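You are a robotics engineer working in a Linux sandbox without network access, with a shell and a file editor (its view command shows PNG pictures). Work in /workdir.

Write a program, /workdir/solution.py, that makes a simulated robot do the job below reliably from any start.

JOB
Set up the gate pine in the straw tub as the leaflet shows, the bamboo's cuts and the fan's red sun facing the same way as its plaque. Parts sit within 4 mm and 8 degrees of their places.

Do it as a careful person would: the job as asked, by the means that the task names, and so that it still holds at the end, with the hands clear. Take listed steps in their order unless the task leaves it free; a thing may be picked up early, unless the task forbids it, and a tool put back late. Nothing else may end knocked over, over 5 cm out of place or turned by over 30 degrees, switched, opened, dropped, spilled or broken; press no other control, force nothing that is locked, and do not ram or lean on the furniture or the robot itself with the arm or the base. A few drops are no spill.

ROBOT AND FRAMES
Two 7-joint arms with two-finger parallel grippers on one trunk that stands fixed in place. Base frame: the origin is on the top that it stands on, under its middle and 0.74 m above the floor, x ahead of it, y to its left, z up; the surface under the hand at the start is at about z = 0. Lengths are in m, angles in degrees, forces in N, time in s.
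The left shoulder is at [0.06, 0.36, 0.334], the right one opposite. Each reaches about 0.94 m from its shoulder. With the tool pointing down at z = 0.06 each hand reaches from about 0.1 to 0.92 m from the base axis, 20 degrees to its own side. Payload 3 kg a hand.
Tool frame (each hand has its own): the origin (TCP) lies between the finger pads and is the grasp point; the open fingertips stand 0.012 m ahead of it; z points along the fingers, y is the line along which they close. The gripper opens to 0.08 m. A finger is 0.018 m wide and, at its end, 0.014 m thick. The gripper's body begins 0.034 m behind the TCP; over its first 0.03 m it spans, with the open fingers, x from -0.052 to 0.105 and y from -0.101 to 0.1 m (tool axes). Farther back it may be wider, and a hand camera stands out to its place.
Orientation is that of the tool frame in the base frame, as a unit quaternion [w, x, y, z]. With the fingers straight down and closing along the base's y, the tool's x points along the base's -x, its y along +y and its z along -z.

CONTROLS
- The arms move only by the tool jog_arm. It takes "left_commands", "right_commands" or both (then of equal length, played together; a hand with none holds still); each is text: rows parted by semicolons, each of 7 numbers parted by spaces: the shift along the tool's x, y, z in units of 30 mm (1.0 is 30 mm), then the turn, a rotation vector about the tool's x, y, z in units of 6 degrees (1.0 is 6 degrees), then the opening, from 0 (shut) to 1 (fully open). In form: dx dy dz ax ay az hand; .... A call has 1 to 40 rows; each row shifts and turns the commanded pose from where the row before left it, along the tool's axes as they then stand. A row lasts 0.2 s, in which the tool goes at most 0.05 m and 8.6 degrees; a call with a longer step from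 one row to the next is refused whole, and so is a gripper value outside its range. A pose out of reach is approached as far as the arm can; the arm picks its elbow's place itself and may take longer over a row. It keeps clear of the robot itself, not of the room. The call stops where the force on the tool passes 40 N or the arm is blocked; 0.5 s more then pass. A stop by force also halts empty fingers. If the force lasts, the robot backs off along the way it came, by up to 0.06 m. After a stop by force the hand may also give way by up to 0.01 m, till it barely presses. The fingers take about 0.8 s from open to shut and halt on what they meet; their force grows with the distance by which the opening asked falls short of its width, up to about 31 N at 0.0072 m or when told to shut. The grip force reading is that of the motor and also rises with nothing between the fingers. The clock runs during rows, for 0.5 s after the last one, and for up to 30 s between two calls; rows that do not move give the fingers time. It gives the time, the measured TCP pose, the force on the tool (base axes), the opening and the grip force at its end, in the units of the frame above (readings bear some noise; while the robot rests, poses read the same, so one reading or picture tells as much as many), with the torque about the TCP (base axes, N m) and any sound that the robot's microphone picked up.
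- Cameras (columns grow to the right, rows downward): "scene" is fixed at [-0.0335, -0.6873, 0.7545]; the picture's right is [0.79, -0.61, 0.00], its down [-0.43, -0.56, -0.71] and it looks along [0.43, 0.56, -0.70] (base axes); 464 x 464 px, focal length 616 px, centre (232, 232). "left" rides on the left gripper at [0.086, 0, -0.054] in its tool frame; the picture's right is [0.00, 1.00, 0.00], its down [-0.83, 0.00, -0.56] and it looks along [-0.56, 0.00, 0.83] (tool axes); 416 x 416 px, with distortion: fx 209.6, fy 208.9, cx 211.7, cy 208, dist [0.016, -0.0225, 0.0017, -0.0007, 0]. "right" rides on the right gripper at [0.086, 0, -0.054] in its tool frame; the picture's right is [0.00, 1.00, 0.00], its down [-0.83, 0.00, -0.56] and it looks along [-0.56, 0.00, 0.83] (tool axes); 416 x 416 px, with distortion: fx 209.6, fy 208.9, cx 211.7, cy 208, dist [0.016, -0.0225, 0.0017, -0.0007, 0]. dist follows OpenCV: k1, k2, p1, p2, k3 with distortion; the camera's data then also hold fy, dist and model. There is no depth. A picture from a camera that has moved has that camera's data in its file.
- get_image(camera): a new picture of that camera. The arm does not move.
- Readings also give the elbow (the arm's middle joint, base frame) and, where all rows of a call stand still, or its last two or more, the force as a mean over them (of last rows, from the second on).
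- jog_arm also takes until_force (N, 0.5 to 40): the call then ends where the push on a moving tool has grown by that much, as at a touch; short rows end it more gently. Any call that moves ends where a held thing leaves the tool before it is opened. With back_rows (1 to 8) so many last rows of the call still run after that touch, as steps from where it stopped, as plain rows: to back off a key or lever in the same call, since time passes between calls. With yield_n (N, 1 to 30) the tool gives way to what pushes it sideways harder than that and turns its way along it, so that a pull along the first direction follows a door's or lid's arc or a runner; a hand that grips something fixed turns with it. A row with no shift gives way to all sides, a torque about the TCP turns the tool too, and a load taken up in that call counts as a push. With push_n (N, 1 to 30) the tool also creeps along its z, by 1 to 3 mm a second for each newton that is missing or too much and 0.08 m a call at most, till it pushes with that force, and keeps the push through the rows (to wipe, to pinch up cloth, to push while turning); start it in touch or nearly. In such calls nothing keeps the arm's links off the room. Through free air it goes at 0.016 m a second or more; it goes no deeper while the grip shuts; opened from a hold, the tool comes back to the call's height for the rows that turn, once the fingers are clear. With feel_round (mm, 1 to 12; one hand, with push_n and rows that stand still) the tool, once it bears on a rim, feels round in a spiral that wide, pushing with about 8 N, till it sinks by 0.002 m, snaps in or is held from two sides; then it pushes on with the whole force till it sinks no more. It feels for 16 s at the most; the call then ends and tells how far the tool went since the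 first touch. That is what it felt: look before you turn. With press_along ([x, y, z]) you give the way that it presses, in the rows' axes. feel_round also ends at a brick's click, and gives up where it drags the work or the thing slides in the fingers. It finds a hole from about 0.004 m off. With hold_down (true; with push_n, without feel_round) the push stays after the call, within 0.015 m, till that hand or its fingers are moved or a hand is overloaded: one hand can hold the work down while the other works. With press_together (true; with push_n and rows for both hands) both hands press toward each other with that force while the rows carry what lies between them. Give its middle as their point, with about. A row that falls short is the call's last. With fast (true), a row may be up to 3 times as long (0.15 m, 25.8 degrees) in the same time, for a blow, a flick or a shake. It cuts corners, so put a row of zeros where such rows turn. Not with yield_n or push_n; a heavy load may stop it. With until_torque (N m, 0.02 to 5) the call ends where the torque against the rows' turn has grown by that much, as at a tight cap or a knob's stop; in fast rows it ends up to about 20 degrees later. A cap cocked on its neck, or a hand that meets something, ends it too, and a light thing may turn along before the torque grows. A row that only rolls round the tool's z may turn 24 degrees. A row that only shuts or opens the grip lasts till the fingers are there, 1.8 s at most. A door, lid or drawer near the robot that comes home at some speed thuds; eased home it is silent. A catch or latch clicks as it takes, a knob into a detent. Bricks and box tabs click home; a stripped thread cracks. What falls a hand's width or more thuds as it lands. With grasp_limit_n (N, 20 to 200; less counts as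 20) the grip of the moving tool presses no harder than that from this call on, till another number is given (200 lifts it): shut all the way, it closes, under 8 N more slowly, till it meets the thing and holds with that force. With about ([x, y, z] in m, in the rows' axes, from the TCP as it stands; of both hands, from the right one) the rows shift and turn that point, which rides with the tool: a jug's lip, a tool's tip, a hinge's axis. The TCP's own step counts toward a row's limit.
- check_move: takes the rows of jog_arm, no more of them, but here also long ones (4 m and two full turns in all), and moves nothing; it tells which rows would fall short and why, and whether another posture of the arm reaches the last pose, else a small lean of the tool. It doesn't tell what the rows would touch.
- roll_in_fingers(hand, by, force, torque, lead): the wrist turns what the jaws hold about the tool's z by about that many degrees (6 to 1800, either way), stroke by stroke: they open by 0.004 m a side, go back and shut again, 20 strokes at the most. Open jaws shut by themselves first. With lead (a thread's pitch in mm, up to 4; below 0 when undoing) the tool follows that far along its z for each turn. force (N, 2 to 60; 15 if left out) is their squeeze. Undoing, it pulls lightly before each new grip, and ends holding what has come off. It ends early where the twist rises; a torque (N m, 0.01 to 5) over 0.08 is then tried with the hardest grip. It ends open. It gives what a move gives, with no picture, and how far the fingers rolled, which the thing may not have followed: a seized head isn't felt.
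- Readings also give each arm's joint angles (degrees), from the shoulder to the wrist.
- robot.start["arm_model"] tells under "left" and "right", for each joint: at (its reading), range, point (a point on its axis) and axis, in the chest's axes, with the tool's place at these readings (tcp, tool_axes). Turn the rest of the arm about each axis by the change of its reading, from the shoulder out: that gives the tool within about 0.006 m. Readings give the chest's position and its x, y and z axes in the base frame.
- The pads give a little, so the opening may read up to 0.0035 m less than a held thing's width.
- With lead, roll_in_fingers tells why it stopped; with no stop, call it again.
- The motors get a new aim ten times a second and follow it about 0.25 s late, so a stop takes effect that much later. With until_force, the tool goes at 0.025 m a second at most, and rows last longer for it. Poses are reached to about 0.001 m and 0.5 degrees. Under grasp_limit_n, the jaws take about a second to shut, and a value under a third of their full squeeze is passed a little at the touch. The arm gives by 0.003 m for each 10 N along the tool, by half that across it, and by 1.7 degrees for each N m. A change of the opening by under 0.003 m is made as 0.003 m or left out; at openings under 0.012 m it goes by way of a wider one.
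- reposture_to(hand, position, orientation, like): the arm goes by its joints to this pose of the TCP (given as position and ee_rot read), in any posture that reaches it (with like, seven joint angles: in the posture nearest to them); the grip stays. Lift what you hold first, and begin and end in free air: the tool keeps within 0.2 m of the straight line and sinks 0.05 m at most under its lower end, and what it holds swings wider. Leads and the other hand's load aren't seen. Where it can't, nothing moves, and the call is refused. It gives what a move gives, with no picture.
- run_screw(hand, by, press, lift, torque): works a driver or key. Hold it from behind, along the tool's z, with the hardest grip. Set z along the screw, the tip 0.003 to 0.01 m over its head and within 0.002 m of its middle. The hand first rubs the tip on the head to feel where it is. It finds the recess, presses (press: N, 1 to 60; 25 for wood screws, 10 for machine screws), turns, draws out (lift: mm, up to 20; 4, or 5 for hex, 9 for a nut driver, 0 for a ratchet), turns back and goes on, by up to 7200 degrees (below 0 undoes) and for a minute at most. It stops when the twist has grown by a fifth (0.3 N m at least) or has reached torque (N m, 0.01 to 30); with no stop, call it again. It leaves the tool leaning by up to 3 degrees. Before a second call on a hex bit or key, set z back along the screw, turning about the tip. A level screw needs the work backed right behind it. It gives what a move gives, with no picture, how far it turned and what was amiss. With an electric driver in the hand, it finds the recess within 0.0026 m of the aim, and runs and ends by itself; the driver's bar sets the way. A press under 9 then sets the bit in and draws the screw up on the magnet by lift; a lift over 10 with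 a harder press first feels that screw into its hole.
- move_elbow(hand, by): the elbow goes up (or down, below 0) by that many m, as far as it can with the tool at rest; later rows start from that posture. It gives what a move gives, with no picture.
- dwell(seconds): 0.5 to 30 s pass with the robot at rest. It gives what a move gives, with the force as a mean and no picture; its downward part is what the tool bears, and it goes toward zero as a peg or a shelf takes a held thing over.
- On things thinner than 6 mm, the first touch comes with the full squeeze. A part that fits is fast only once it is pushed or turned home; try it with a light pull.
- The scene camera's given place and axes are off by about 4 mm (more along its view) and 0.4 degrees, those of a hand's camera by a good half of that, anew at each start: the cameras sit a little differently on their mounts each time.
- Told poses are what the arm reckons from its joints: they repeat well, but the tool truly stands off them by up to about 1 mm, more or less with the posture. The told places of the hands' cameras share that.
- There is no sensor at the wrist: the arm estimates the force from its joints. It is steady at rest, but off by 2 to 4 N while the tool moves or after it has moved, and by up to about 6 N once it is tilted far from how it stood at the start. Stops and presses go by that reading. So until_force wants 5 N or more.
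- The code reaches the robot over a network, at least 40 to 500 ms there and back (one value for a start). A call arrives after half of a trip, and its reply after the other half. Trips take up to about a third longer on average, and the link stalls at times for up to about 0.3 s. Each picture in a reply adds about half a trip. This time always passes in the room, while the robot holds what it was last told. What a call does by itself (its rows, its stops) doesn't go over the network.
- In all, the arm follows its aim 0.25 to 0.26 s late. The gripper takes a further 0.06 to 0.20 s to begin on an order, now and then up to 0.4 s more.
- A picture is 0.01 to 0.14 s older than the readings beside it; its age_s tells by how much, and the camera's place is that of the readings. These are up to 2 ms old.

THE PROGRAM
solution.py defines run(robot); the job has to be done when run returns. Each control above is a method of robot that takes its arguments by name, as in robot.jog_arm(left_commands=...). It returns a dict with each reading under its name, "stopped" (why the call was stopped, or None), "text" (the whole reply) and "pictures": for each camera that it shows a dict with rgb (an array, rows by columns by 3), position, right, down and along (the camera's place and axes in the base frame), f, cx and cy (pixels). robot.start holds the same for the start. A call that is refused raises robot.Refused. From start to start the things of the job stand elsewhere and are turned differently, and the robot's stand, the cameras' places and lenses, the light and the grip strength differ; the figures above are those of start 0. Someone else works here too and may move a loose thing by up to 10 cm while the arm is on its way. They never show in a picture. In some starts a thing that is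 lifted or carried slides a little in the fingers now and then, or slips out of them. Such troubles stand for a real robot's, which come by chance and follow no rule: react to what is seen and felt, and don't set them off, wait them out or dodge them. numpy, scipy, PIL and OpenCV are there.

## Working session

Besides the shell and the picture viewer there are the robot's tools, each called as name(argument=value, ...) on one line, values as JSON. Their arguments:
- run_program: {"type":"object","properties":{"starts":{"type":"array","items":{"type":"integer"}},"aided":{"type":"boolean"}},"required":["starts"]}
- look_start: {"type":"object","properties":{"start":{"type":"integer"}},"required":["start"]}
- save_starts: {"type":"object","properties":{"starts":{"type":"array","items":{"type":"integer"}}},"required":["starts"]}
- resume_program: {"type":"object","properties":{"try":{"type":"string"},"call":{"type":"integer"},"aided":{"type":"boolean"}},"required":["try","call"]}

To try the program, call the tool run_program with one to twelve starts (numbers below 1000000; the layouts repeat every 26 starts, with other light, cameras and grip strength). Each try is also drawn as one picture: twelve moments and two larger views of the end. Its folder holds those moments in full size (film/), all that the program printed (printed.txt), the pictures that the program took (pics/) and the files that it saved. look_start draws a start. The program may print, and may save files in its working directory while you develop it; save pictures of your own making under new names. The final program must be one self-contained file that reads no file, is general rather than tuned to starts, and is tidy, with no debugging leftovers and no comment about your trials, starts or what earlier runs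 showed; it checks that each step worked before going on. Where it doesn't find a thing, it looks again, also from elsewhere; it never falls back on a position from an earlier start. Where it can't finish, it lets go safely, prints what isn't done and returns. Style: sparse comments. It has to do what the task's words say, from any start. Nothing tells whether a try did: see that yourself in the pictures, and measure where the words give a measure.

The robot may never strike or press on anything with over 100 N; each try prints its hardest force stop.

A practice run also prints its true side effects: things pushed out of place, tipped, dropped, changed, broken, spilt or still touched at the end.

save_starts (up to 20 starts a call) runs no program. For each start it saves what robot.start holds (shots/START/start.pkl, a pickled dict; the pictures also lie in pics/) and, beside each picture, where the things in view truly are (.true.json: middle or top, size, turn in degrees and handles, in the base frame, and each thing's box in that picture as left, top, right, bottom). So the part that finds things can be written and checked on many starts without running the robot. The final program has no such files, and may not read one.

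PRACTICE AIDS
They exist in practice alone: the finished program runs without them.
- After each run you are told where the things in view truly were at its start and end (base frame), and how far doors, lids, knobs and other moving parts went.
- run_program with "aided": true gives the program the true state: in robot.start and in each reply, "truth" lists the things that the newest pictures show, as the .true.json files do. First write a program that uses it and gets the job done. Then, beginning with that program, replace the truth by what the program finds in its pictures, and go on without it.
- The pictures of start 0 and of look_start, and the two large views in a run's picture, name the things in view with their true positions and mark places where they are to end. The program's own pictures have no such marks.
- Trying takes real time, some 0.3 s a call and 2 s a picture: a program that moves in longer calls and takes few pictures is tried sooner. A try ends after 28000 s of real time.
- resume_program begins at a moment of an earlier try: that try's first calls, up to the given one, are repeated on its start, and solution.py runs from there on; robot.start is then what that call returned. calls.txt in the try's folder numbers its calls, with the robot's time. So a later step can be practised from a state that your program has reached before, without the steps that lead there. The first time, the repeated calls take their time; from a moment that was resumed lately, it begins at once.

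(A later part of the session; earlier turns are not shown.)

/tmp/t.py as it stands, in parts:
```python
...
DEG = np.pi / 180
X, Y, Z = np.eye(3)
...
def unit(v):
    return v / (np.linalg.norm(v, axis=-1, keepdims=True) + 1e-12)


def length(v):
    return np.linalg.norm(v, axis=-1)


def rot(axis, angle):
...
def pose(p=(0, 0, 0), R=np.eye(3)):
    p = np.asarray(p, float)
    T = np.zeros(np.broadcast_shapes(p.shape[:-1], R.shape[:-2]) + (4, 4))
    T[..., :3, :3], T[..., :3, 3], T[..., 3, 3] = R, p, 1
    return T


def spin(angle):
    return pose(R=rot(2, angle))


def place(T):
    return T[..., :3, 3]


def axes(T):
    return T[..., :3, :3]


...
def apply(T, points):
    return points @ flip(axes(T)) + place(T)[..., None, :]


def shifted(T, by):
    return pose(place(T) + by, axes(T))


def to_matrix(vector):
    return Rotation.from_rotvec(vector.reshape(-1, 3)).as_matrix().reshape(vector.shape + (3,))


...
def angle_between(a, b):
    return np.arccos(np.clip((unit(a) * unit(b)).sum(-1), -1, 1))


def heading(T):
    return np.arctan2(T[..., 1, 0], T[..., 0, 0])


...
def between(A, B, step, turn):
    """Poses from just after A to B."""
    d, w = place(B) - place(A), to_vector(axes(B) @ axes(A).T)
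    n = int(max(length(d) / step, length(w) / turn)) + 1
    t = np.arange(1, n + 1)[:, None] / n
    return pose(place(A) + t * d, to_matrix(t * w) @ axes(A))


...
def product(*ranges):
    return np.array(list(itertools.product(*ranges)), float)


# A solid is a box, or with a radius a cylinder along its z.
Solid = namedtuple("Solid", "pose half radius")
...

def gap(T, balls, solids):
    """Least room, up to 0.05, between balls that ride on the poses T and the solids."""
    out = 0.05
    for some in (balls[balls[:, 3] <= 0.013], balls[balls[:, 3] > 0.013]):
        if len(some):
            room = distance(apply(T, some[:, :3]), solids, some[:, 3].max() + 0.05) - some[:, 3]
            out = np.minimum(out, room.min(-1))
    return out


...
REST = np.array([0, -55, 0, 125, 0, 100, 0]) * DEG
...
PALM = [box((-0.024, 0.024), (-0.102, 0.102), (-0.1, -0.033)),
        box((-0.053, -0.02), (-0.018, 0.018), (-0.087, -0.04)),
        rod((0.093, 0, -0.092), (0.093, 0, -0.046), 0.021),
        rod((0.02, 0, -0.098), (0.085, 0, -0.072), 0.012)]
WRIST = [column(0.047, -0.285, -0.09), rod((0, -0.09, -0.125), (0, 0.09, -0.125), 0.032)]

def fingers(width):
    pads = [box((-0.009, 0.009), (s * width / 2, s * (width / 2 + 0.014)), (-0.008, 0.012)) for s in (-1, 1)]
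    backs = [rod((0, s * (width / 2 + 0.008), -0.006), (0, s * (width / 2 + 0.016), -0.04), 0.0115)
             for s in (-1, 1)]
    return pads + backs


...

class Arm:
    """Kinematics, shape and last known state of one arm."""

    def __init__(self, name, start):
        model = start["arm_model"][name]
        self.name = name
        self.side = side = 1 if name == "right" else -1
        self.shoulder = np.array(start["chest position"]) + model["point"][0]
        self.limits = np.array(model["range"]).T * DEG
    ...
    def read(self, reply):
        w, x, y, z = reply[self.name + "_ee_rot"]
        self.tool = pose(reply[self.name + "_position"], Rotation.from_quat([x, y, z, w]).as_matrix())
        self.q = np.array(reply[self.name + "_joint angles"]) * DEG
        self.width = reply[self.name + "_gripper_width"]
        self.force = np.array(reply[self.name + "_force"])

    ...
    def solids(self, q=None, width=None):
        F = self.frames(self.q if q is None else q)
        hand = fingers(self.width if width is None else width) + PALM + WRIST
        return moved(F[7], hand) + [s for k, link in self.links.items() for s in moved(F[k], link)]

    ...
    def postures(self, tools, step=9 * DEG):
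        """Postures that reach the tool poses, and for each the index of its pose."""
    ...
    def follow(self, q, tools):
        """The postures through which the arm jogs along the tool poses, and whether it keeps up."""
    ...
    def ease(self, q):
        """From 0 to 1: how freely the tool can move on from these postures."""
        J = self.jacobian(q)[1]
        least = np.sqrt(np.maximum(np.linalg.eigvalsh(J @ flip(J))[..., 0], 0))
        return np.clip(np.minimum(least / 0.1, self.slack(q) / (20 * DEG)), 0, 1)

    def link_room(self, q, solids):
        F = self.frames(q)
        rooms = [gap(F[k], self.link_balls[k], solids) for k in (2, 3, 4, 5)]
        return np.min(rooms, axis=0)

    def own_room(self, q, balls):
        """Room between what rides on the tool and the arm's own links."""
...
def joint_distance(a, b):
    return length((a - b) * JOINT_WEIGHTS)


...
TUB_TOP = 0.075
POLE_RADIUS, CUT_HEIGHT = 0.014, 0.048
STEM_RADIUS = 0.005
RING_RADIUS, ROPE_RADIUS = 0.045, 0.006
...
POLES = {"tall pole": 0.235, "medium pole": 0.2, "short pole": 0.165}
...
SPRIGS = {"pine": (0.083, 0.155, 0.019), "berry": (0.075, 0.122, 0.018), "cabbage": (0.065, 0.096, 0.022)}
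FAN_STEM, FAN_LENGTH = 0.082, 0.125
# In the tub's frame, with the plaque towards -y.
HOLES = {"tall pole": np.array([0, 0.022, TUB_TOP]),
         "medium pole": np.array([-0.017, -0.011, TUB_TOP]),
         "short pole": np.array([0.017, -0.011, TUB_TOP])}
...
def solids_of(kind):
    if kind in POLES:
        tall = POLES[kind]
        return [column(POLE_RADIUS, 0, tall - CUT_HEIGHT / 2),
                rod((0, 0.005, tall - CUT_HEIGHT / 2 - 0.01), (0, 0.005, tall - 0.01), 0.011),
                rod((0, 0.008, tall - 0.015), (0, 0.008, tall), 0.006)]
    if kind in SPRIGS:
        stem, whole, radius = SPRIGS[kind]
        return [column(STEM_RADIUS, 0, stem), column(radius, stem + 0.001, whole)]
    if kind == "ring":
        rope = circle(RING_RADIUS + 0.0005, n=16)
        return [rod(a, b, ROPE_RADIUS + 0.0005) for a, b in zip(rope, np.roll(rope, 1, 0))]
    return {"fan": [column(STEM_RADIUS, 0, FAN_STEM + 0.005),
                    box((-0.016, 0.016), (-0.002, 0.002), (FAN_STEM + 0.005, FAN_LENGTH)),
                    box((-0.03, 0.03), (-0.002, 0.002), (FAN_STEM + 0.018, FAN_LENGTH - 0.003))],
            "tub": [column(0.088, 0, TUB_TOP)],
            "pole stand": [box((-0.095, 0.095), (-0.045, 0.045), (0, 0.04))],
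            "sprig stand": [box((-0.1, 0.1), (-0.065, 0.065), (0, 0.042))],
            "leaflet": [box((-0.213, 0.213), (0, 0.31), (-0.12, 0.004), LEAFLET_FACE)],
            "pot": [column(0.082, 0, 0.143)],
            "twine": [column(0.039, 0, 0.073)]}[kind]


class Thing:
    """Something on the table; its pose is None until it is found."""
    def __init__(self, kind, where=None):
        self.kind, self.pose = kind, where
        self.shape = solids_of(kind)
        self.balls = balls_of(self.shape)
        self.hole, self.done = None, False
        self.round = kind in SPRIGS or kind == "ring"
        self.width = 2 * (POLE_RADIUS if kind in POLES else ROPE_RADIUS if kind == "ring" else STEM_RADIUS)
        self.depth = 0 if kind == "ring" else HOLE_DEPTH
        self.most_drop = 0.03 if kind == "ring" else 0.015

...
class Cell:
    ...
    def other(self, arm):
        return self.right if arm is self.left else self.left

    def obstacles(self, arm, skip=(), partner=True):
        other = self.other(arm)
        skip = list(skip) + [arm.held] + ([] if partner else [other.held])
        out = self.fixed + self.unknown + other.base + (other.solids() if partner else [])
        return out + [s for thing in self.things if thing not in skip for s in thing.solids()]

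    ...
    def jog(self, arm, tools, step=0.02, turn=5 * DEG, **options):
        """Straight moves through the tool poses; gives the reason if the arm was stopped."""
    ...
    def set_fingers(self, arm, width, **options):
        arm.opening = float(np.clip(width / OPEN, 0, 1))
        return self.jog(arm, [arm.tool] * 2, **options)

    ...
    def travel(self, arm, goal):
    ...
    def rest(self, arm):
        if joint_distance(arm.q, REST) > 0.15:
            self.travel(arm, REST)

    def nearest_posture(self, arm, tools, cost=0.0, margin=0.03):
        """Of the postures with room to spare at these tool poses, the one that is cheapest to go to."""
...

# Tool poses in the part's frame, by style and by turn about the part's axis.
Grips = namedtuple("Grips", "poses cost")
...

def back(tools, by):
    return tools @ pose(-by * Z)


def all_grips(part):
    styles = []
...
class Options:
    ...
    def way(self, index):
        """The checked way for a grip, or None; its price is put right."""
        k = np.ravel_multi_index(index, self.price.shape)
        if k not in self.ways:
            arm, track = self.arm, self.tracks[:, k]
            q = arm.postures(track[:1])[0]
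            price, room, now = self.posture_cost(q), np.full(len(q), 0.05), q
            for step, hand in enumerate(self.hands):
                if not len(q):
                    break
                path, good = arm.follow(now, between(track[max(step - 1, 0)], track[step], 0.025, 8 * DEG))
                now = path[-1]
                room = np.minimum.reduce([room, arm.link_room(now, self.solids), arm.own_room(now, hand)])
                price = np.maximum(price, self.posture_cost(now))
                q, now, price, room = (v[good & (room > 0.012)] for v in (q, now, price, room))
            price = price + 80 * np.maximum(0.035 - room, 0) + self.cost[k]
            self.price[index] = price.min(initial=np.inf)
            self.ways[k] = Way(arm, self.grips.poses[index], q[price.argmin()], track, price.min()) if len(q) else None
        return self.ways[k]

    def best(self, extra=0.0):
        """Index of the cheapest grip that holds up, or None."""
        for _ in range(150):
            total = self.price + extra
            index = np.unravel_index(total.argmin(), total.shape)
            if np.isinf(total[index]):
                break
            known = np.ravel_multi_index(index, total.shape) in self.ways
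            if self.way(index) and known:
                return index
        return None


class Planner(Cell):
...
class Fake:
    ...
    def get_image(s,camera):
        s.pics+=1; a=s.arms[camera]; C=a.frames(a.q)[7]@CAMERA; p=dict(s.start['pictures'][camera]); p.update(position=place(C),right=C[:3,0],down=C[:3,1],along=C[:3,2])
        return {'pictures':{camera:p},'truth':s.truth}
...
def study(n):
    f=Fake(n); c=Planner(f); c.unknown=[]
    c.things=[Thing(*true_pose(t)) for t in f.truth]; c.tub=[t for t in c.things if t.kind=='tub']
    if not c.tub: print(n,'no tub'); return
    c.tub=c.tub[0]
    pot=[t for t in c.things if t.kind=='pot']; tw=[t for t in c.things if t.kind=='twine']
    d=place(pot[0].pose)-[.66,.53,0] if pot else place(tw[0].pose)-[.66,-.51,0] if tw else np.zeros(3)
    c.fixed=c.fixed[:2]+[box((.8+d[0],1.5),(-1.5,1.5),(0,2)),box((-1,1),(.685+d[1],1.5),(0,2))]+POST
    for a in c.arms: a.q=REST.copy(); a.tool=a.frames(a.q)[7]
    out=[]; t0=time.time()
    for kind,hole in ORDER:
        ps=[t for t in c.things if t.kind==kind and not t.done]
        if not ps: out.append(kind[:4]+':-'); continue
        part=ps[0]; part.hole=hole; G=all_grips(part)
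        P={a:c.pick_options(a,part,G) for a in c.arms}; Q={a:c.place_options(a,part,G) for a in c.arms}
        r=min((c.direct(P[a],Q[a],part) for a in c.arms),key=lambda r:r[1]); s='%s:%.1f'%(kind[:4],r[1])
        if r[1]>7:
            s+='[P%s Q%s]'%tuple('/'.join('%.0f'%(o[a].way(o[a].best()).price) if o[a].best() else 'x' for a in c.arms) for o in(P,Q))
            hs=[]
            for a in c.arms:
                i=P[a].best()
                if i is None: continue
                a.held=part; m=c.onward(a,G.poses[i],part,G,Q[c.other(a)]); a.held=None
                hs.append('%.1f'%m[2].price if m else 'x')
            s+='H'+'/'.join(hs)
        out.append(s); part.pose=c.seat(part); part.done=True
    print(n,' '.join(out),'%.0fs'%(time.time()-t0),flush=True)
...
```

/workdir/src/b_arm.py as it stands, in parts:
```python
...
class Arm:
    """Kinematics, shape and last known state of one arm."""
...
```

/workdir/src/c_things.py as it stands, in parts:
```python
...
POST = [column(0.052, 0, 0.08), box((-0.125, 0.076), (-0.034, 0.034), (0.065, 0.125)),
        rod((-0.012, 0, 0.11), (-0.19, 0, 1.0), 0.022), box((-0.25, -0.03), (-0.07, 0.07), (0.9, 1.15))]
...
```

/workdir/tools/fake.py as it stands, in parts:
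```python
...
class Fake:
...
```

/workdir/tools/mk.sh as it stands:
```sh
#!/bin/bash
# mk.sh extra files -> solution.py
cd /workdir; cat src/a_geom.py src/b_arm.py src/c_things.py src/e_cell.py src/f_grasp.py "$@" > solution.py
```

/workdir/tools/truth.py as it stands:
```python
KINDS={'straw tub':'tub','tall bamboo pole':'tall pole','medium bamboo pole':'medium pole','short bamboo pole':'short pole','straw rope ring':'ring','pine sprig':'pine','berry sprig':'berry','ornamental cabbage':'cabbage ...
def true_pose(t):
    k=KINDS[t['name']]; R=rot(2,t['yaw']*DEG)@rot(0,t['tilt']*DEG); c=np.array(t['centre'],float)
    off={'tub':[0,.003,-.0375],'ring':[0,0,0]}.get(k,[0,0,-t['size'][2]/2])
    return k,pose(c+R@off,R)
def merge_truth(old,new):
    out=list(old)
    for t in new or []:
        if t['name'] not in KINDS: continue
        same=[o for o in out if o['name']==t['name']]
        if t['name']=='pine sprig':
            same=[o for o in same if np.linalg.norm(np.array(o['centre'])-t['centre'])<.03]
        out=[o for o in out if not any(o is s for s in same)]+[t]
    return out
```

```bash
cd /workdir && cat > tools/exp2.py <<'EOF'
def run(robot):
    c=Planner(robot); truth=[merge_truth([],robot.start['truth'])]
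    def snap(arm):
        r=robot.get_image(camera=arm.name); truth[0]=merge_truth(truth[0],r.get('truth')); return r['truth']
    for a in c.arms: c.jog(a,[shifted(a.tool,[-.03,0,max(.4-a.tool[2,3],0)])],step=.04)
    for a in c.arms: c.rest(a)
    c.things=[Thing(*true_pose(t)) for t in truth[0]]; c.unknown=[]
    def down(p,yaw): return pose(p,rot(2,yaw)@rot(1,np.pi))
    def goto(a,p,yaw,up=.08):
        q,_=c.nearest_posture(a,np.array([down(p+up*Z,yaw),down(p+up*Z,yaw+np.pi)]),margin=.01); c.travel(a,q)
    def again(a,part):
        ts=[true_pose(t)[1] for t in snap(a) if KINDS.get(t['name'])==part.kind]
        T=min(ts,key=lambda T:length(place(T)-place(part.pose))); d=(place(T)-place(part.pose),angle_between(T[:3,2],part.pose[:3,2])/DEG); part.pose=T; return np.round(d[0]*1000),round(d[1])
    a=c.right
    for kind,hs in (('berry',(.07,.085,.1,.115,.125)),('cabbage',(.05,.06,.07,.08,.095,.102)),('pine',(.078,.09,.12,.15,.16))):
        part=[t for t in c.things if t.kind==kind][0]
        for n,h in enumerate(hs):
            p=apply(part.pose,h*Z[None])[0]; d=part.pose[:3,2]; yaw=np.arctan2(d[1],d[0]); p[2]=max(p[2],.015)
            if n==0: c.set_fingers(a,.06); goto(a,p,yaw)
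            if np.cos(heading(a.tool)-yaw)>0: yaw+=np.pi
            c.jog(a,[down(p+.03*Z,yaw),down(p,yaw)]); c.set_fingers(a,0,grasp_limit_n=20); w=a.width
            c.set_fingers(a,.06); c.jog(a,[down(p+.05*Z,yaw)]); print(kind,h,'width',w,again(a,part))
        if kind!='pine':
            p=apply(part.pose,(.1 if kind=='berry' else .08)*Z[None])[0]; yaw+=.7
            c.jog(a,[down(p+.05*Z,yaw),down(p,yaw)]); c.set_fingers(a,0,grasp_limit_n=200); w=a.width; c.jog(a,[down(p+.02*Z,yaw)]); print('skew',kind,w,a.width,again(a,part))
            c.jog(a,[down(p,yaw)]); c.set_fingers(a,.06)
        c.jog(a,[shifted(a.tool,.08*Z)])
    part=[t for t in c.things if t.kind=='fan'][0]; yaw=heading(part.pose); c.set_fingers(a,.03)
    goto(a,apply(part.pose,.11*Z[None])[0],yaw)
    if np.cos(heading(a.tool)-yaw)>0: yaw+=np.pi
    for x,h in ((0,.13),(0,.11),(0,.1),(.03,.115)):
        p=apply(part.pose,np.array([[x,0,h]]))[0]; c.jog(a,[down(p,yaw)]); c.set_fingers(a,0); print('fan',x,h,a.width); c.set_fingers(a,.03)
    c.jog(a,[shifted(a.tool,.08*Z)]); c.rest(a)
    a=c.left; part=[t for t in c.things if t.kind=='tall pole'][0]; yaw=heading(part.pose)+np.pi/2
    c.set_fingers(a,0); goto(a,apply(part.pose,np.array([[0,-.018,.235]]))[0],yaw,.05)
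    for y in (-.018,-.009):
        p=apply(part.pose,np.array([[0,y,.26]]))[0]; T=pose(p,axes(a.tool)); c.jog(a,[T]); st=c.jog(a,[shifted(T,-.06*Z)],step=.003,until_force=6); print('pole touch y',y+.009,'at h',a.tool[2,3]-.012-.008,bool(st),a.force); c.jog(a,[T])
    c.set_fingers(a,.05); p=apply(part.pose,np.array([[0,0,.26]]))[0]; c.jog(a,[down(p,heading(a.tool)+np.pi/2)])
    for h in (.235,.225,.215,.207):
        c.jog(a,[pose(apply(part.pose,h*Z[None])[0],axes(a.tool))]); c.set_fingers(a,0); print('pole',h,a.width); c.set_fingers(a,.05)
    c.jog(a,[shifted(a.tool,.08*Z)])
EOF
tools/mk.sh tools/truth.py tools/exp2.py
```

```text
(no output)
```

run_program(starts=[0], aided=true)

```text
start 0: the program ran to its end; ended at 237 s after 151 calls; force stops 7, the hardest at 40 N; side effects: pine sprig stand is still touched; picture: runs/011_start0/film.png
truly, at the start (base frame, m): straw tub middle [0.263, -0.027, 0.038], turned -76.0 degrees; tall bamboo pole middle [0.372, 0.279, 0.125], turned -87.0 degrees; medium bamboo pole middle [0.343, 0.232, 0.108], turned -162.0 degrees; short bamboo pole middle [0.401, 0.326, 0.09], turned -102.0 degrees; pine sprig middle [0.454, -0.173, 0.019], turned 171.0 degrees; pine sprig middle [0.343, -0.402, 0.019], turned -90.0 degrees; berry sprig middle [0.579, -0.237, 0.018], turned 39.0 degrees; ornamental cabbage middle [0.456, -0.041, 0.014], turned -151.0 degrees; gold fan middle [0.36, -0.32, 0.069], turned -115.0 degrees; leaflet middle [0.646, 0.116, 0.133], turned -84.0 degrees; sprig stand middle [0.32, -0.25, 0.021], turned -90.0 degrees; clay flower pot middle [0.66, 0.53, 0.07], turned -90.0 degrees; pole stand middle [0.372, 0.279, 0.02], turned -122.0 degrees; twine ball middle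 [0.66, -0.51, 0.035], turned -90.0 degrees
truly, at the end (base frame, m): straw tub middle [0.263, -0.027, 0.038], turned -76.0 degrees; tall bamboo pole middle [0.375, 0.279, 0.125], turned -86.0 degrees; medium bamboo pole middle [0.343, 0.232, 0.108], turned -162.0 degrees; short bamboo pole middle [0.401, 0.326, 0.09], turned -102.0 degrees; straw rope ring middle [0.167, 0.196, 0.007], turned -1.0 degrees; pine sprig middle [0.491, -0.176, 0.019], turned -6.0 degrees; pine sprig middle [0.344, -0.428, 0.018], turned -91.0 degrees; berry sprig middle [0.577, -0.24, 0.017], turned 40.0 degrees; ornamental cabbage middle [0.447, -0.057, 0.014], turned -168.0 degrees; gold fan middle [0.251, -0.354, 0.069], turned -170.0 degrees; pole stand middle [0.372, 0.279, 0.02], turned -122.0 degrees; leaflet middle [0.646, 0.116, 0.133], turned -84.0 degrees; clay flower pot middle [0.66, 0.53, 0.07], turned -90.0 degrees
berry 0.07 width 0.009 (array([ 4., -5., -1.]), 0)
berry 0.085 width 0.0344 (array([0., 0., 0.]), 0)
berry 0.1 width 0.0342 (array([ 0., -1.,  0.]), 0)
berry 0.115 width 0.0342 (array([0., 1., 0.]), 0)
berry 0.125 width 0.0 (array([-4.,  6.,  0.]), 1)
skew berry 0.0393 0.0393 (array([-2., -3., 20.]), 1)
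cabbage 0.05 width 0.009 (array([2., 1., 0.]), 3)
cabbage 0.06 width 0.009 (array([-1.,  5.,  0.]), 3)
cabbage 0.07 width 0.042 (array([-0., -1.,  0.]), 1)
cabbage 0.08 width 0.042 (array([ 1., -0.,  0.]), 2)
cabbage 0.095 width 0.0 (array([-21., -22.,   0.]), 25)
cabbage 0.102 width 0.0 (array([ 2., -4.,  0.]), 1)
skew cabbage 0.0384 0.0384 (array([-5., -2., 19.]), 1)
pine 0.078 width 0.0 (array([ -21., -152.,    0.]), 99)
pine 0.09 width 0.0529 (array([ 0., -9.,  0.]), 0)
pine 0.12 width 0.0367 (array([  1., -18.,  -1.]), 1)
pine 0.15 width 0.0 (array([0., 0., 0.]), 0)
pine 0.16 width 0.0 (array([0., 0., 0.]), 0)
fan 0 0.13 0.0
fan 0 0.11 0.0
fan 0 0.1 0.0
fan 0.03 0.115 0.0
pole touch y -0.009 at h 0.18719999999999998 False [ 0.6  0.8 -0.2]
pole touch y 0.0 at h 0.18749999999999997 False [-0.9 -0.6  3. ]
pole 0.235 0.0059
pole 0.225 0.0111
pole 0.215 0.017
pole 0.207 0.0212
```

```bash
cd /workdir
python3 - <<'EOF'
s=open('/workdir/src/a_geom.py').read()
a=s.index("# A solid is a box"); b=s.index("def gap(")
s=s[:a]+'''# The form is box, egg, rod (along its z) or bamboo (a rod with its top cut aslant).
Solid = namedtuple("Solid", "pose half form")
CUT_HEIGHT = 0.048


def box(xs, ys, zs, frame=np.eye(4)):
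    span = np.array([xs, ys, zs], float)
    return Solid(frame @ pose(span.mean(1)), np.ptp(span, axis=1) / 2, "box")


def rod(a, b, radius):
    a, b = np.array(a, float), np.array(b, float)
    z = unit(b - a)
    x = unit(np.cross(np.eye(3)[np.argmin(abs(z))], z))
    return Solid(pose((a + b) / 2, np.c_[x, np.cross(z, x), z]), np.array([radius, radius, length(b - a) / 2]), "rod")


def column(radius, low, high, form="rod"):
    return Solid(pose((low + high) / 2 * Z), np.array([radius, radius, (high - low) / 2]), form)


def moved(T, solids):
    return [s._replace(pose=T @ s.pose) for s in solids]


def balls_of(solids):
    """Rows of centre and radius that fill the solids."""
    out = []
    for s in solids:
        if s.form == "box":
            r = s.half.min() * (0.15 if s.half.min() < 0.008 else 0.35)
            counts = np.ceil(2 * (s.half - r) / max(2.6 * r, 0.011)).astype(int) + 1
            grid = product(*[np.linspace(-1, 1, n) for n in counts])
            centres = grid[abs(grid).max(1) > 0.999] * (s.half - r)
        else:
            r = s.half[0]
            reach = max(s.half[2] - (0.7 if s.form == "rod" else 1) * r, 0)
            centres = np.linspace(-reach, reach, int(np.ceil(2 * reach / max(0.8 * r, 0.012))) + 1)[:, None] * Z
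        out.append(np.c_[apply(s.pose, centres), np.full(len(centres), r)])
    return np.vstack(out)


def solid_distance(s, p):
    """Signed distance of points, given as three rows in the solid's frame."""
    half = s.half[:, None]
    if s.form == "egg":
        size = length((p / half).T)
        return size * (size - 1) / (length((p / half ** 2).T) + 1e-9)
    q = abs(p) - half if s.form == "box" else np.array([np.hypot(p[0], p[1]) - half[0], abs(p[2]) - half[2]])
    d = np.sqrt((np.maximum(q, 0) ** 2).sum(0)) + np.minimum(q.max(0), 0)
    if s.form == "bamboo":
        d = np.maximum(d, unit(np.array([0, -CUT_HEIGHT, 2 * s.half[0]])) @ (p - half))
    return d


def distance(points, solids, far):
    """Signed distance of each point to the nearest solid, cut off at far."""
    flat = np.ascontiguousarray(points.reshape(-1, 3).T, np.float32)
    out = np.full(flat.shape[1], far, np.float32)
    low, high = flat.min(1, initial=np.inf), flat.max(1, initial=-np.inf)
    for s in solids:
        centre, reach = place(s.pose), abs(axes(s.pose)) @ s.half + far
        a, b = (centre - reach).astype(np.float32), (centre + reach).astype(np.float32)
        if (a > high).any() or (b < low).any():
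            continue
        near = np.flatnonzero((flat[2] < b[2]) & (flat[2] > a[2]) & (flat[1] < b[1])
                              & (flat[1] > a[1]) & (flat[0] < b[0]) & (flat[0] > a[0]))
        out[near] = np.minimum(out[near], solid_distance(s, axes(s.pose).T @ (flat[:, near] - centre[:, None])))
    return out.reshape(points.shape[:-1])


'''+s[b:]
s=s.replace('''def to_matrix(''','''def back(tools, by):
    return tools @ pose(-np.asarray(by)[..., None] * Z)


def to_matrix(''')
open('/workdir/src/a_geom.py','w').write(s)

s=open('/workdir/src/b_arm.py').read()
a=s.index("def fingers("); b=s.index("class Arm")
s=s[:a].rstrip()+'''
FINGER = [box((-0.009, 0.009), (0, 0.014), (-0.008, 0.012)), rod((0, 0.0115, -0.008), (0, 0.018, -0.04), 0.0115)]
FINGER_BALLS, BODY_BALLS = balls_of(FINGER), balls_of(PALM + WRIST)


def finger_frames(width):
    return [spin(turn) @ pose(np.asarray(width)[..., None] / 2 * Y) for turn in (0, np.pi)]


def hand_solids(width):
    return [s for T in finger_frames(width) for s in moved(T, FINGER)] + PALM + WRIST


def hand_balls(width):
    return balls_of(hand_solids(width))


def hand_gap(tools, widths, solids):
    rooms = [gap(tools @ T, FINGER_BALLS, solids) for T in finger_frames(widths)]
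    return np.min(rooms + [gap(tools, BODY_BALLS, solids)], axis=0)


'''+s[b:]
s=s.replace("hand = fingers(self.width if width is None else width) + PALM + WRIST","hand = hand_solids(self.width if width is None else width)")
open('/workdir/src/b_arm.py','w').write(s)

s=open('/workdir/src/c_things.py').read()
s=s.replace("POLE_RADIUS, CUT_HEIGHT = 0.014, 0.048\nSTEM_RADIUS = 0.005","POLE_RADIUS, STEM_RADIUS = 0.014, 0.005")
a=s.index("    if kind in POLES:\n        tall"); b=s.index('    if kind == "ring":')
s=s[:a]+'''    if kind in POLES:
        return [column(POLE_RADIUS, 0, POLES[kind], "bamboo")]
    if kind in SPRIGS:
        stem, whole, radius = SPRIGS[kind]
        return [column(STEM_RADIUS, 0, stem + 0.002), column(radius, stem - 0.001, whole, "egg")]
'''+s[b:]
a=s.index("        self.width = 2 *"); b=s.index("        self.depth")
s=s[:a]+s[b:]
s=s.replace('self.most_drop = 0.03 if kind == "ring" else 0.015','self.most_drop = 0.03 if kind == "ring" else 0.02')
open('/workdir/src/c_things.py','w').write(s)
EOF
cat > src/f_grasp.py <<'EOF'
# ---------------------------------------------------------------- planning grips

TURN_ANGLES = np.arange(0, 360, 10) * DEG
TURNS = spin(TURN_ANGLES)
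APPROACH, RETREAT, HOVER = 0.065, 0.035, 0.012
GAPE, LOOSE = 0.018, 0.008
HANDOVER_PRICE = 3.0

# Tool poses in the part's frame, by style and by turn about the part's axis.
Grips = namedtuple("Grips", "poses width cost")
Way = namedtuple("Way", "arm grip width start track price")


def grip_styles(kind):
    """Rows of: pose, width between the fingers, cost for each turn."""
    def style(point, lean, roll, short, width, cost=0.0, skew=0):
        R = rot(1, (lean + 180) * DEG) @ rot(2, roll * DEG) @ rot(1, skew * DEG)
        return back(pose(point, R), short), width, cost + 0 * TURN_ANGLES

    if kind == "ring":
        for lean, roll, skew in product((0, 50, 60, 70, 80), (90, -90), (-25, 0, 25)):
            yield style(RING_RADIUS * X, lean, roll, 0.003 if lean else 0.0075, 2 * ROPE_RADIUS, abs(skew) / 20, skew)
    elif kind in POLES:
        whole = POLES[kind]
        heights = np.r_[whole - 0.031, np.arange(whole - CUT_HEIGHT, 0.02, -0.022)]
        for height, lean, roll in product(heights, (25, 38, 50, 64, 77, 90, 110), (0, 180)):
            reach = whole - CUT_HEIGHT / 2 * (1 + abs(np.cos(TURN_ANGLES))) - height
            cost = np.where(reach > 0.002, 0.4 * (reach < 0.008), np.inf)
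            yield style(height * Z, lean, roll, 0.004 * (lean > 60), 2 * POLE_RADIUS, cost)
    else:
        stem = FAN_STEM if kind == "fan" else SPRIGS[kind][0]
        for height, lean, roll in product(np.arange(stem - 0.01, 0.009, -0.012), range(60, 136, 15), (0, 180)):
            yield style(height * Z, lean, roll, 0.003, 2 * STEM_RADIUS, 0.2)
    if kind == "fan":
        flat = np.where(abs(np.sin(TURN_ANGLES)) < 0.01, 0, np.inf)
        for lean, roll, short in product(range(0, 91, 15), (0, 180), (0.003, 0.014)):
            yield style((FAN_LENGTH - 0.016) * Z, lean, roll, short, BLADE, flat if lean > 40 or short < 0.01 else np.inf)
    if kind in SPRIGS:
        stem, whole, radius = SPRIGS[kind]
        rolls = (0, 180) if kind == "pine" else (0, 180, 30, -30, 150, -150, 55, -55, 125, -125)
        for lean, roll in product((15, 30, 42, 54, 66, 78, 90, 110), rolls):
            along = abs(np.sin(roll * DEG) * np.sin(lean * DEG))
            width = np.hypot((whole - stem) * along, 2 * radius * np.sqrt(1 - along ** 2))
            if roll % 180 == 0 or lean in (66, 90):
                yield style((stem + whole) / 2 * Z, lean, roll, 0.002, width, 0.6 + along)


def all_grips(part):
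    poses, width, cost = map(np.array, zip(*grip_styles(part.kind)))
    poses, width = TURNS @ poses[:, None], np.repeat(width[:, None], len(TURNS), 1)
    cost[hand_gap(poses, width + LOOSE, part.shape) < 0.0025] = np.inf
    keep = np.isfinite(cost).any(1)
    return Grips(poses[keep], width[keep], cost[keep])


def crowding(grips, grip, width):
    """The price of having one hand at each of the grips while the other has the given one."""
    live = np.isfinite(grips.cost)
    poses, widths = grips.poses[live], grips.width[live] + GAPE
    room = np.min([hand_gap(back(poses, by), widths, moved(back(grip, own), hand_solids(width + GAPE)))
                   for by, own in ((0, 0), (0.025, 0), (0, 0.025))], axis=0)
    apart = angle_between(poses[:, :3, 2], grip[:3, 2])
    price = np.full(live.shape, np.inf)
    price[live] = np.where(room > 0.003, 200 * np.maximum(0.012 - room, 0) + np.maximum(110 * DEG - apart, 0), np.inf)
    return price


def any_turn(price, part):
    return np.broadcast_to(price.min(1, keepdims=True), price.shape) if part.round else price


def cheapest(price, count):
    """Indices of some cheap grips that are not much alike."""
    price = price.copy()
    for _ in range(count):
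        style, turn = np.unravel_index(price.argmin(), price.shape)
        if np.isinf(price[style, turn]):
            break
        yield style, turn
        price[style, np.cos(TURN_ANGLES - TURN_ANGLES[turn])[:price.shape[1]] > 0.8] += 2
        price[style, turn] = np.inf
        price[max(style - 4, 0):style + 5] += 0.4


class Options:
    """One track of straight tool moves for each grip; tracks are priced roughly and checked on demand."""

    def __init__(self, arm, grips, tracks, gapes, solids):
        self.arm, self.grips, self.gapes, self.solids = arm, grips, gapes, solids
        self.tracks = tracks.reshape(len(tracks), -1, 4, 4)
        self.ways = {}
        live = np.flatnonzero(np.isfinite(grips.cost))
        room = np.full(len(live), 0.05)
        for step in np.argsort(self.tracks[:, 0, 2, 3]):
            tools, widths = self.tracks[step, live], grips.width.flat[live] + gapes[step]
            ends = 0.01 if step in (0, len(tracks) - 1) else 0
            room = np.minimum(room, hand_gap(tools, widths, solids[1:]) - ends)
            good = (room > 0.002) & (hand_gap(tools, widths, solids[:1]) > 0.0002)
            live, room = live[good], room[good]
        self.cost = np.full(grips.cost.size, np.inf)
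        self.cost[live] = grips.cost.flat[live] + 250 * np.maximum(0.012 - room, 0)
        q, index = arm.postures(self.tracks[len(tracks) // 2, live], 20 * DEG)
        price = np.full(grips.cost.size, np.inf)
        np.minimum.at(price, live[index], self.posture_cost(q, arm.link_room(q, solids)))
        self.price = (price + self.cost).reshape(grips.cost.shape)

    def posture_cost(self, q, room):
        tight = np.where(room > 0.012, 80 * np.maximum(0.035 - room, 0), np.inf)
        return 0.3 * joint_distance(q, REST) + 3 * (1 - self.arm.ease(q)) + tight

    def way(self, index):
        """The checked way for a grip, or None; its price is put right."""
        k = np.ravel_multi_index(index, self.price.shape)
        if k not in self.ways:
            arm, track, width = self.arm, self.tracks[:, k], self.grips.width[index]
            hand = hand_balls(width + GAPE)
            q = now = arm.postures(track[:1])[0]
            price = np.zeros(len(q))
            for step in range(len(track)):
                if not len(q):
                    break
                path, good = arm.follow(now, between(track[max(step - 1, 0)], track[step], 0.025, 8 * DEG))
                now = path[-1]
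                room = np.minimum(arm.link_room(now, self.solids), arm.own_room(now, hand))
                price = np.maximum(price, self.posture_cost(now, room))
                q, now, price = (v[good & np.isfinite(price)] for v in (q, now, price))
            self.price[index] = total = price.min(initial=np.inf) + self.cost[k]
            self.ways[k] = Way(arm, self.grips.poses[index], width, q[price.argmin()], track, total) if len(q) else None
        return self.ways[k]

    def best(self, extra=0.0):
        """Index of the cheapest grip that holds up, or None."""
        for _ in range(200):
            total = self.price + extra
            index = np.unravel_index(total.argmin(), total.shape)
            if np.isinf(total[index]):
                break
            known = np.ravel_multi_index(index, total.shape) in self.ways
            if self.way(index) and known:
                return index
        return None


class Planner(Cell):
    def pick_options(self, arm, part, grips):
        tools = part.pose @ grips.poses
        upright = part.pose[2, 2] > 0.9 and part.kind != "ring"
        rise = part.pose[:3, 2] * 0.06 if upright else 0.07 * Z
        level = abs(tools[..., 2, 2:3]) < 0.7
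        first = shifted(back(tools, np.where(level[..., 0], RETREAT + 0.01, APPROACH)), level * 0.03 * Z)
        tracks = np.array([first, back(tools, RETREAT), back(tools, 0.015), tools,
                           shifted(tools, rise / 2), shifted(tools, rise)])
        return Options(arm, grips, tracks, [GAPE] * 4 + [0] * 2, self.obstacles(arm, [part], partner=False))

    def seat(self, part):
        return self.tub.pose @ pose(HOLES[part.hole] - part.depth * Z)

    def place_options(self, arm, part, grips):
        solids = self.obstacles(arm, [part], partner=False)
        seated = self.seat(part) @ grips.poses
        drop = np.full(grips.cost.shape, np.inf)
        for height in np.arange(0, part.most_drop + 0.001, 0.005):
            rest = np.isinf(drop) & np.isfinite(grips.cost)
            room = hand_gap(shifted(seated[rest], height * Z), grips.width[rest] + LOOSE, solids[:1] + self.tub.solids())
            drop[rest] = np.where(room > 0.005, height, np.inf)
        tools = shifted(seated, np.nan_to_num(drop, posinf=0)[..., None] * Z)
        if part.kind == "ring":
            above = shifted(seated, (self.highest() + HOVER + 0.005 - TUB_TOP) * Z)
            aside = shifted(above, 0.025 * Z)
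        else:
            above = shifted(seated, (part.depth + HOVER) * Z)
            aside = shifted(above, axes(self.tub.pose) @ (0.022 * unit(HOLES[part.hole] * [1, 1, 0]) + 0.025 * Z))
        down = [pose(place(above) + t * (place(tools) - place(above)), axes(tools)) for t in (0, 0.33, 0.66)]
        away = back(tools, RETREAT)
        tracks = np.array([aside] + down + [tools, back(tools, 0.015), away, shifted(away, 0.025 * Z)])
        grips = grips._replace(cost=grips.cost + 60 * drop)
        return Options(arm, grips, tracks, [0] * 4 + [LOOSE] * 4, solids)

    def highest(self):
        return max([TUB_TOP] + [t.pose[2, 3] + POLES[t.kind] for t in self.things if t.kind in POLES and t.done])

    def worth(self, part, grips, places, arm, relays):
        """For each grip of the arm, the price of placing the part from it with so many handovers at most."""
        for _ in range(4):
            for index in list(cheapest(places[arm].price, 5)):
                places[arm].way(index)
        price = places[arm].price
        if relays:
            onward = self.worth(part, grips, places, self.other(arm), relays - 1)
            for index in cheapest(onward[:, :1] if part.round else onward, 6):
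                relay = crowding(grips, grips.poses[index], grips.width[index]) + onward[index]
                price = np.minimum(price, relay + HANDOVER_PRICE + grips.cost)
        return any_turn(price, part)

    def plan_pick(self, part):
        """The pick that leads to the part's place most easily, and the whole price."""
        grips = all_grips(part)
        picks = {arm: self.pick_options(arm, part, grips) for arm in self.arms}
        places = {arm: self.place_options(arm, part, grips) for arm in self.arms}
        best = None, np.inf
        for relays, arm in itertools.product(range(3), self.arms):
            if best[1] < 2 + HANDOVER_PRICE * relays:
                break
            worth = self.worth(part, grips, places, arm, relays)
            for _ in range(40):
                index = picks[arm].best(worth)
                if index is None or relays:
                    break
                before = worth[index]
                places[arm].way((index[0], places[arm].price[index[0]].argmin()) if part.round else index)
                worth = any_turn(places[arm].price, part).copy()
                if worth[index] <= before:
                    break
            if index is not None and picks[arm].price[index] + worth[index] < best[1]:
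                best = picks[arm].way(index), picks[arm].price[index] + worth[index], relays
        return best

    def plan_place(self, arm):
        part = arm.held
        poses = (TURNS if part.round else TURNS[:1]) @ arm.grip[None, None]
        places = self.place_options(arm, part, Grips(poses, np.full(poses.shape[:2], arm.span), np.zeros(poses.shape[:2])))
        index = places.best()
        return None if index is None else places.way(index)

    def plan_handover(self, giver):
        """The giver's posture and the taker's way for passing the part on towards its place."""
        part, taker = giver.held, self.other(giver)
        grips = all_grips(part)
        places = {arm: self.place_options(arm, part, grips) for arm in self.arms}
        crowded = crowding(grips, giver.grip, giver.span)
        for relays in range(3):
            price = crowded + self.worth(part, grips, places, taker, relays)
            for index in cheapest(price, 8):
                last = (index[0], places[taker].price[index[0]].argmin()) if part.round else index
                found = (relays or places[taker].way(last)) and self.meeting(giver, taker, grips.poses[index])
                if found:
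                    return found[0], Way(taker, grips.poses[index], grips.width[index], found[1], None, price[index])
        return None, None

    def meeting(self, giver, taker, taking):
        """Postures of both arms, in free air, from which the taker can close in on its grip."""
        grip = giver.grip
        across = unit(grip[:3, 2] - taking[:3, 2])
        level = unit(np.cross(across, np.eye(3)[np.argmin(abs(across))]))
        x, z, swing, yaw = product((0.36, 0.48), (0.4, 0.48), range(0, 360, 20), (-30, 0, 30)).T
        R = rot(2, (yaw + 90 * giver.side - 90) * DEG) @ rot(1, swing * DEG) \
            @ np.array([np.cross(across, level), across, level])
        where = pose(np.c_[x, 0 * x, z], R) @ pose(-(place(grip) + place(taking)) / 2)
        hand, best = hand_balls(0.05), []
        for arm, tools in ((giver, where @ grip), (taker, back(where @ taking, APPROACH))):
            solids = self.obstacles(arm, [giver.held], partner=False)
            q, index = arm.postures(tools, 20 * DEG)
            price = 0.3 * joint_distance(q, REST) + 3 * (1 - arm.ease(q))
            price[(gap(tools, hand, solids)[index] < 0.04) | (arm.link_room(q, solids) < 0.04)] = np.inf
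            least, posture = np.full(len(tools), np.inf), np.zeros((len(tools), 7))
            order = np.argsort(-price)
            least[index[order]], posture[index[order]] = price[order], q[order]
            best.append((least, posture))
        total = best[0][0] + best[1][0]
        for k in np.argsort(total)[:12]:
            if np.isinf(total[k]):
                break
            give, take = best[0][1][k], best[1][1][k]
            path, near = taker.follow(take, between(back(where[k] @ taking, APPROACH), where[k] @ taking, 0.025, 1))
            away = giver.follow(give, between(where[k] @ grip, back(where[k] @ grip, APPROACH), 0.025, 1))[1]
            apart = min(taker.link_room(path, giver.solids(give)).min(), giver.link_room(give, taker.solids(path[-1])))
            if near and away and min(apart, giver.own_room(give, hand), taker.own_room(take, hand)) > 0.025:
                return give, take
        return None


EOF
sed -i 's/^FAN_STEM, FAN_LENGTH = 0.082, 0.125/FAN_STEM, FAN_LENGTH, BLADE = 0.082, 0.125, 0.004/' src/c_things.py
python3 - <<'EOF'
s=open('/workdir/tools/study.py').read()
a=s.index("        part=ps[0]"); b=s.index("        out.append(s); part.pose")
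s=s[:a]+'''        part=ps[0]; part.hole=hole; r=c.plan_pick(part); s='%s:%.1f'%(kind[:4],r[1])
        if r[0] is None:
            G=all_grips(part); P={a:c.pick_options(a,part,G) for a in c.arms}; Q={a:c.place_options(a,part,G) for a in c.arms}
            s+='[P%s Q%s]'%tuple('/'.join('%.0f'%(o[a].way(o[a].best()).price) if o[a].best() else 'xX'[int(np.isfinite(o[a].cost).any())] for a in c.arms) for o in(P,Q))
        else:
            w=r[0]; a=w.arm; a.held,a.grip,a.span=part,w.grip,w.width; s+=a.name[0]
            for k in range(3):
                v=c.plan_place(a)
                if v and (v.price<r[1]+1): break
                g,w=c.plan_handover(a); a.held=None
                if w is None: s+='!H'; break
                a=w.arm; a.held,a.grip,a.span=part,w.grip,w.width; s+=a.name[0]
            a.held=None
'''+s[b:]
open('/workdir/tools/study.py','w').write(s)
EOF
cat > tools/st.sh <<'EOF'
#!/bin/bash
cd /workdir; cat src/a_geom.py src/b_arm.py src/c_things.py src/e_cell.py src/f_grasp.py tools/truth.py tools/fake.py tools/study.py > /tmp/t.py
export OMP_NUM_THREADS=1 OPENBLAS_NUM_THREADS=1
A=(); B=(); i=0; for n in "$@"; do if ((i++%2)); then B+=($n); else A+=($n); fi; done
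python3 /tmp/t.py "${A[@]}" > /tmp/o1 2>&1 & python3 /tmp/t.py "${B[@]}" > /tmp/o2 2>&1; wait; cat /tmp/o1 /tmp/o2 | sort -n -s -k1,1
EOF
chmod +x tools/st.sh; tools/st.sh $(seq 0 12)
```

```text
0 tall:0.9l medi:3.2l shor:5.6l ring:- pine:1.5l pine:4.7rl fan:4.9rl cabb:5.8lr berr:3.0r 22s
1 tall:0.9l medi:4.1r shor:6.9l ring:8.8rl pine:2.7l pine:2.7l fan:8.3lr cabb:4.5r berr:2.4l 24s
2 tall:1.0l medi:1.6r shor:5.6l ring:8.0rl pine:2.3l pine:3.6r fan:9.5rlr cabb:3.9r berr:3.3l 26s
3 tall:2.4l medi:1.2l shor:4.9l ring:9.2rl pine:1.7r pine:- fan:1.5l cabb:6.2r berr:3.8r 16s
4 tall:0.9l medi:2.7r shor:3.9l ring:8.1rl pine:1.5l pine:1.7r fan:4.5rl cabb:2.3r berr:4.9r 21s
5 tall:1.0l medi:2.7r shor:6.1lr ring:9.0rl pine:3.5l pine:2.6r fan:6.1l cabb:2.5l berr:5.2rl 27s
6 tall:0.9l medi:2.6r shor:3.6l ring:8.0rl pine:2.0l pine:1.5r fan:3.6l cabb:3.7l berr:5.5lr 21s
7 tall:0.9l medi:2.8l shor:5.3l ring:8.1rl pine:inf[Px/x Q1/1] pine:3.2l fan:2.9r cabb:2.3r berr:7.0lr 29s
8 tall:0.9l medi:2.6r shor:4.9l ring:10.9rl pine:4.8rl pine:1.6r fan:3.6l cabb:5.1lr berr:2.5r 22s
9 tall:0.9l medi:3.9l shor:3.7l ring:9.5lr pine:inf[PX/x Q1/2] pine:1.7l fan:- cabb:2.4r berr:6.5r 24s
10 tall:1.6l medi:1.4l shor:6.3lr ring:8.8rl pine:4.6l pine:5.3lr fan:3.6l cabb:4.2r berr:2.8r 21s
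11 tall:0.9l medi:1.9l shor:4.0l ring:9.1rl pine:2.0l pine:2.5l fan:2.8r cabb:3.6r berr:4.8r 16s
12 tall:1.2l medi:2.6r shor:3.9l ring:7.9rl pine:inf[Px/x Q1/1] pine:2.5l fan:3.8r cabb:4.5r berr:5.4lr 27s
```

```bash
cd /workdir && tools/st.sh $(seq 13 25); cat > tools/top.py <<'EOF'
import sys
def draw(n,W=420):
    im=np.full((W,W,3),255,np.uint8); S=W/.9
    g=np.mgrid[0:W,0:W].transpose(1,2,0)/S
    f=Fake(n); things=[Thing(*true_pose(t)) for t in f.truth]; a=[Arm(h,f.start) for h in('left','right')]
    col={'tub':(200,180,80),'pine':(0,120,0),'berry':(220,0,0),'cabbage':(150,0,150),'leaflet':(150,150,220),'ring':(230,160,0),'fan':(255,0,120)}
    for z,k in((.015,1),(.06,.8),(.1,.6)):
        P=np.stack([.8-g[...,0],.45-g[...,1],0*g[...,0]+z],-1)
        for sol,c in [(t.solids(),col.get(t.kind,(160,110,60))) for t in things]+[(POST+a[0].base+a[1].base,(120,120,120))]:
            im[distance(P,sol,.01)<.001]=np.array(c)*k
    cv2.putText(im,str(n),(5,20),0,.7,(0,0,0),2); return im
ims=[draw(int(n)) for n in sys.argv[1:]]
while len(ims)%3: ims.append(ims[0]*0)
cv2.imwrite('/tmp/m.png',np.vstack([np.hstack(ims[k:k+3]) for k in range(0,len(ims),3)])[...,::-1])
EOF
cat src/a_geom.py src/b_arm.py src/c_things.py src/e_cell.py src/f_grasp.py tools/truth.py tools/fake.py tools/top.py > /tmp/d.py; python3 /tmp/d.py 7 9 12 16 21 24 && echo drawn
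```

```text
13 tall:1.5l medi:1.2r shor:3.6l ring:8.0rl pine:2.3r pine:- fan:2.8l cabb:2.2r berr:4.4r 15s
14 tall:1.9r medi:3.1l shor:4.1l ring:8.1rl pine:1.7l pine:3.6l fan:3.9l cabb:5.0rl berr:5.3lr 22s
15 tall:2.0r medi:2.5l shor:6.1l ring:8.4rl pine:2.4r pine:3.0l fan:3.6l cabb:2.3r berr:3.1l 16s
16 tall:1.2l medi:1.7l shor:5.3l ring:8.9rl pine:1.6l pine:inf[Px/x Q1/1] fan:5.3l cabb:5.2l berr:6.7r 32s
17 tall:1.6l medi:1.6r shor:- ring:9.1rl pine:1.7r pine:2.4l fan:7.0rl cabb:2.6r berr:5.7l 25s
18 tall:1.7r medi:1.9r shor:3.2r ring:8.2rl pine:4.1l pine:2.3r fan:3.4r cabb:2.2r berr:2.6l 16s
19 tall:1.4l medi:2.7r shor:3.5l ring:8.1rl pine:2.4r pine:2.6l fan:4.2rl cabb:6.3rl berr:2.2r 23s
20 tall:0.9l medi:2.9r shor:inf[P0/1 Qx/x] ring:8.0rl pine:1.5l pine:3.0l fan:inf[P1/0 Qx/x] cabb:5.1r berr:4.6r 16s
21 tall:0.8l medi:2.6r shor:3.4l ring:8.0rl pine:2.7l pine:1.4r fan:4.2r cabb:2.4r berr:- 13s
22 tall:1.1l medi:2.4l shor:3.8r ring:8.2rl pine:2.2r pine:- fan:3.3r cabb:2.7l berr:5.7lr 21s
23 tall:1.9r medi:4.2r shor:6.0l ring:- pine:1.9l pine:- fan:1.2l cabb:2.4l berr:1.9r 9s
24 tall:1.8r medi:1.0r shor:7.8lr ring:9.0rl pine:5.1rl pine:3.5l fan:3.6r cabb:2.2r berr:5.7lr 28s
25 tall:1.1l medi:2.1r shor:5.9r ring:8.0lr pine:6.5rl pine:4.0r fan:4.0r cabb:2.5l berr:- 16s
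drawn
```

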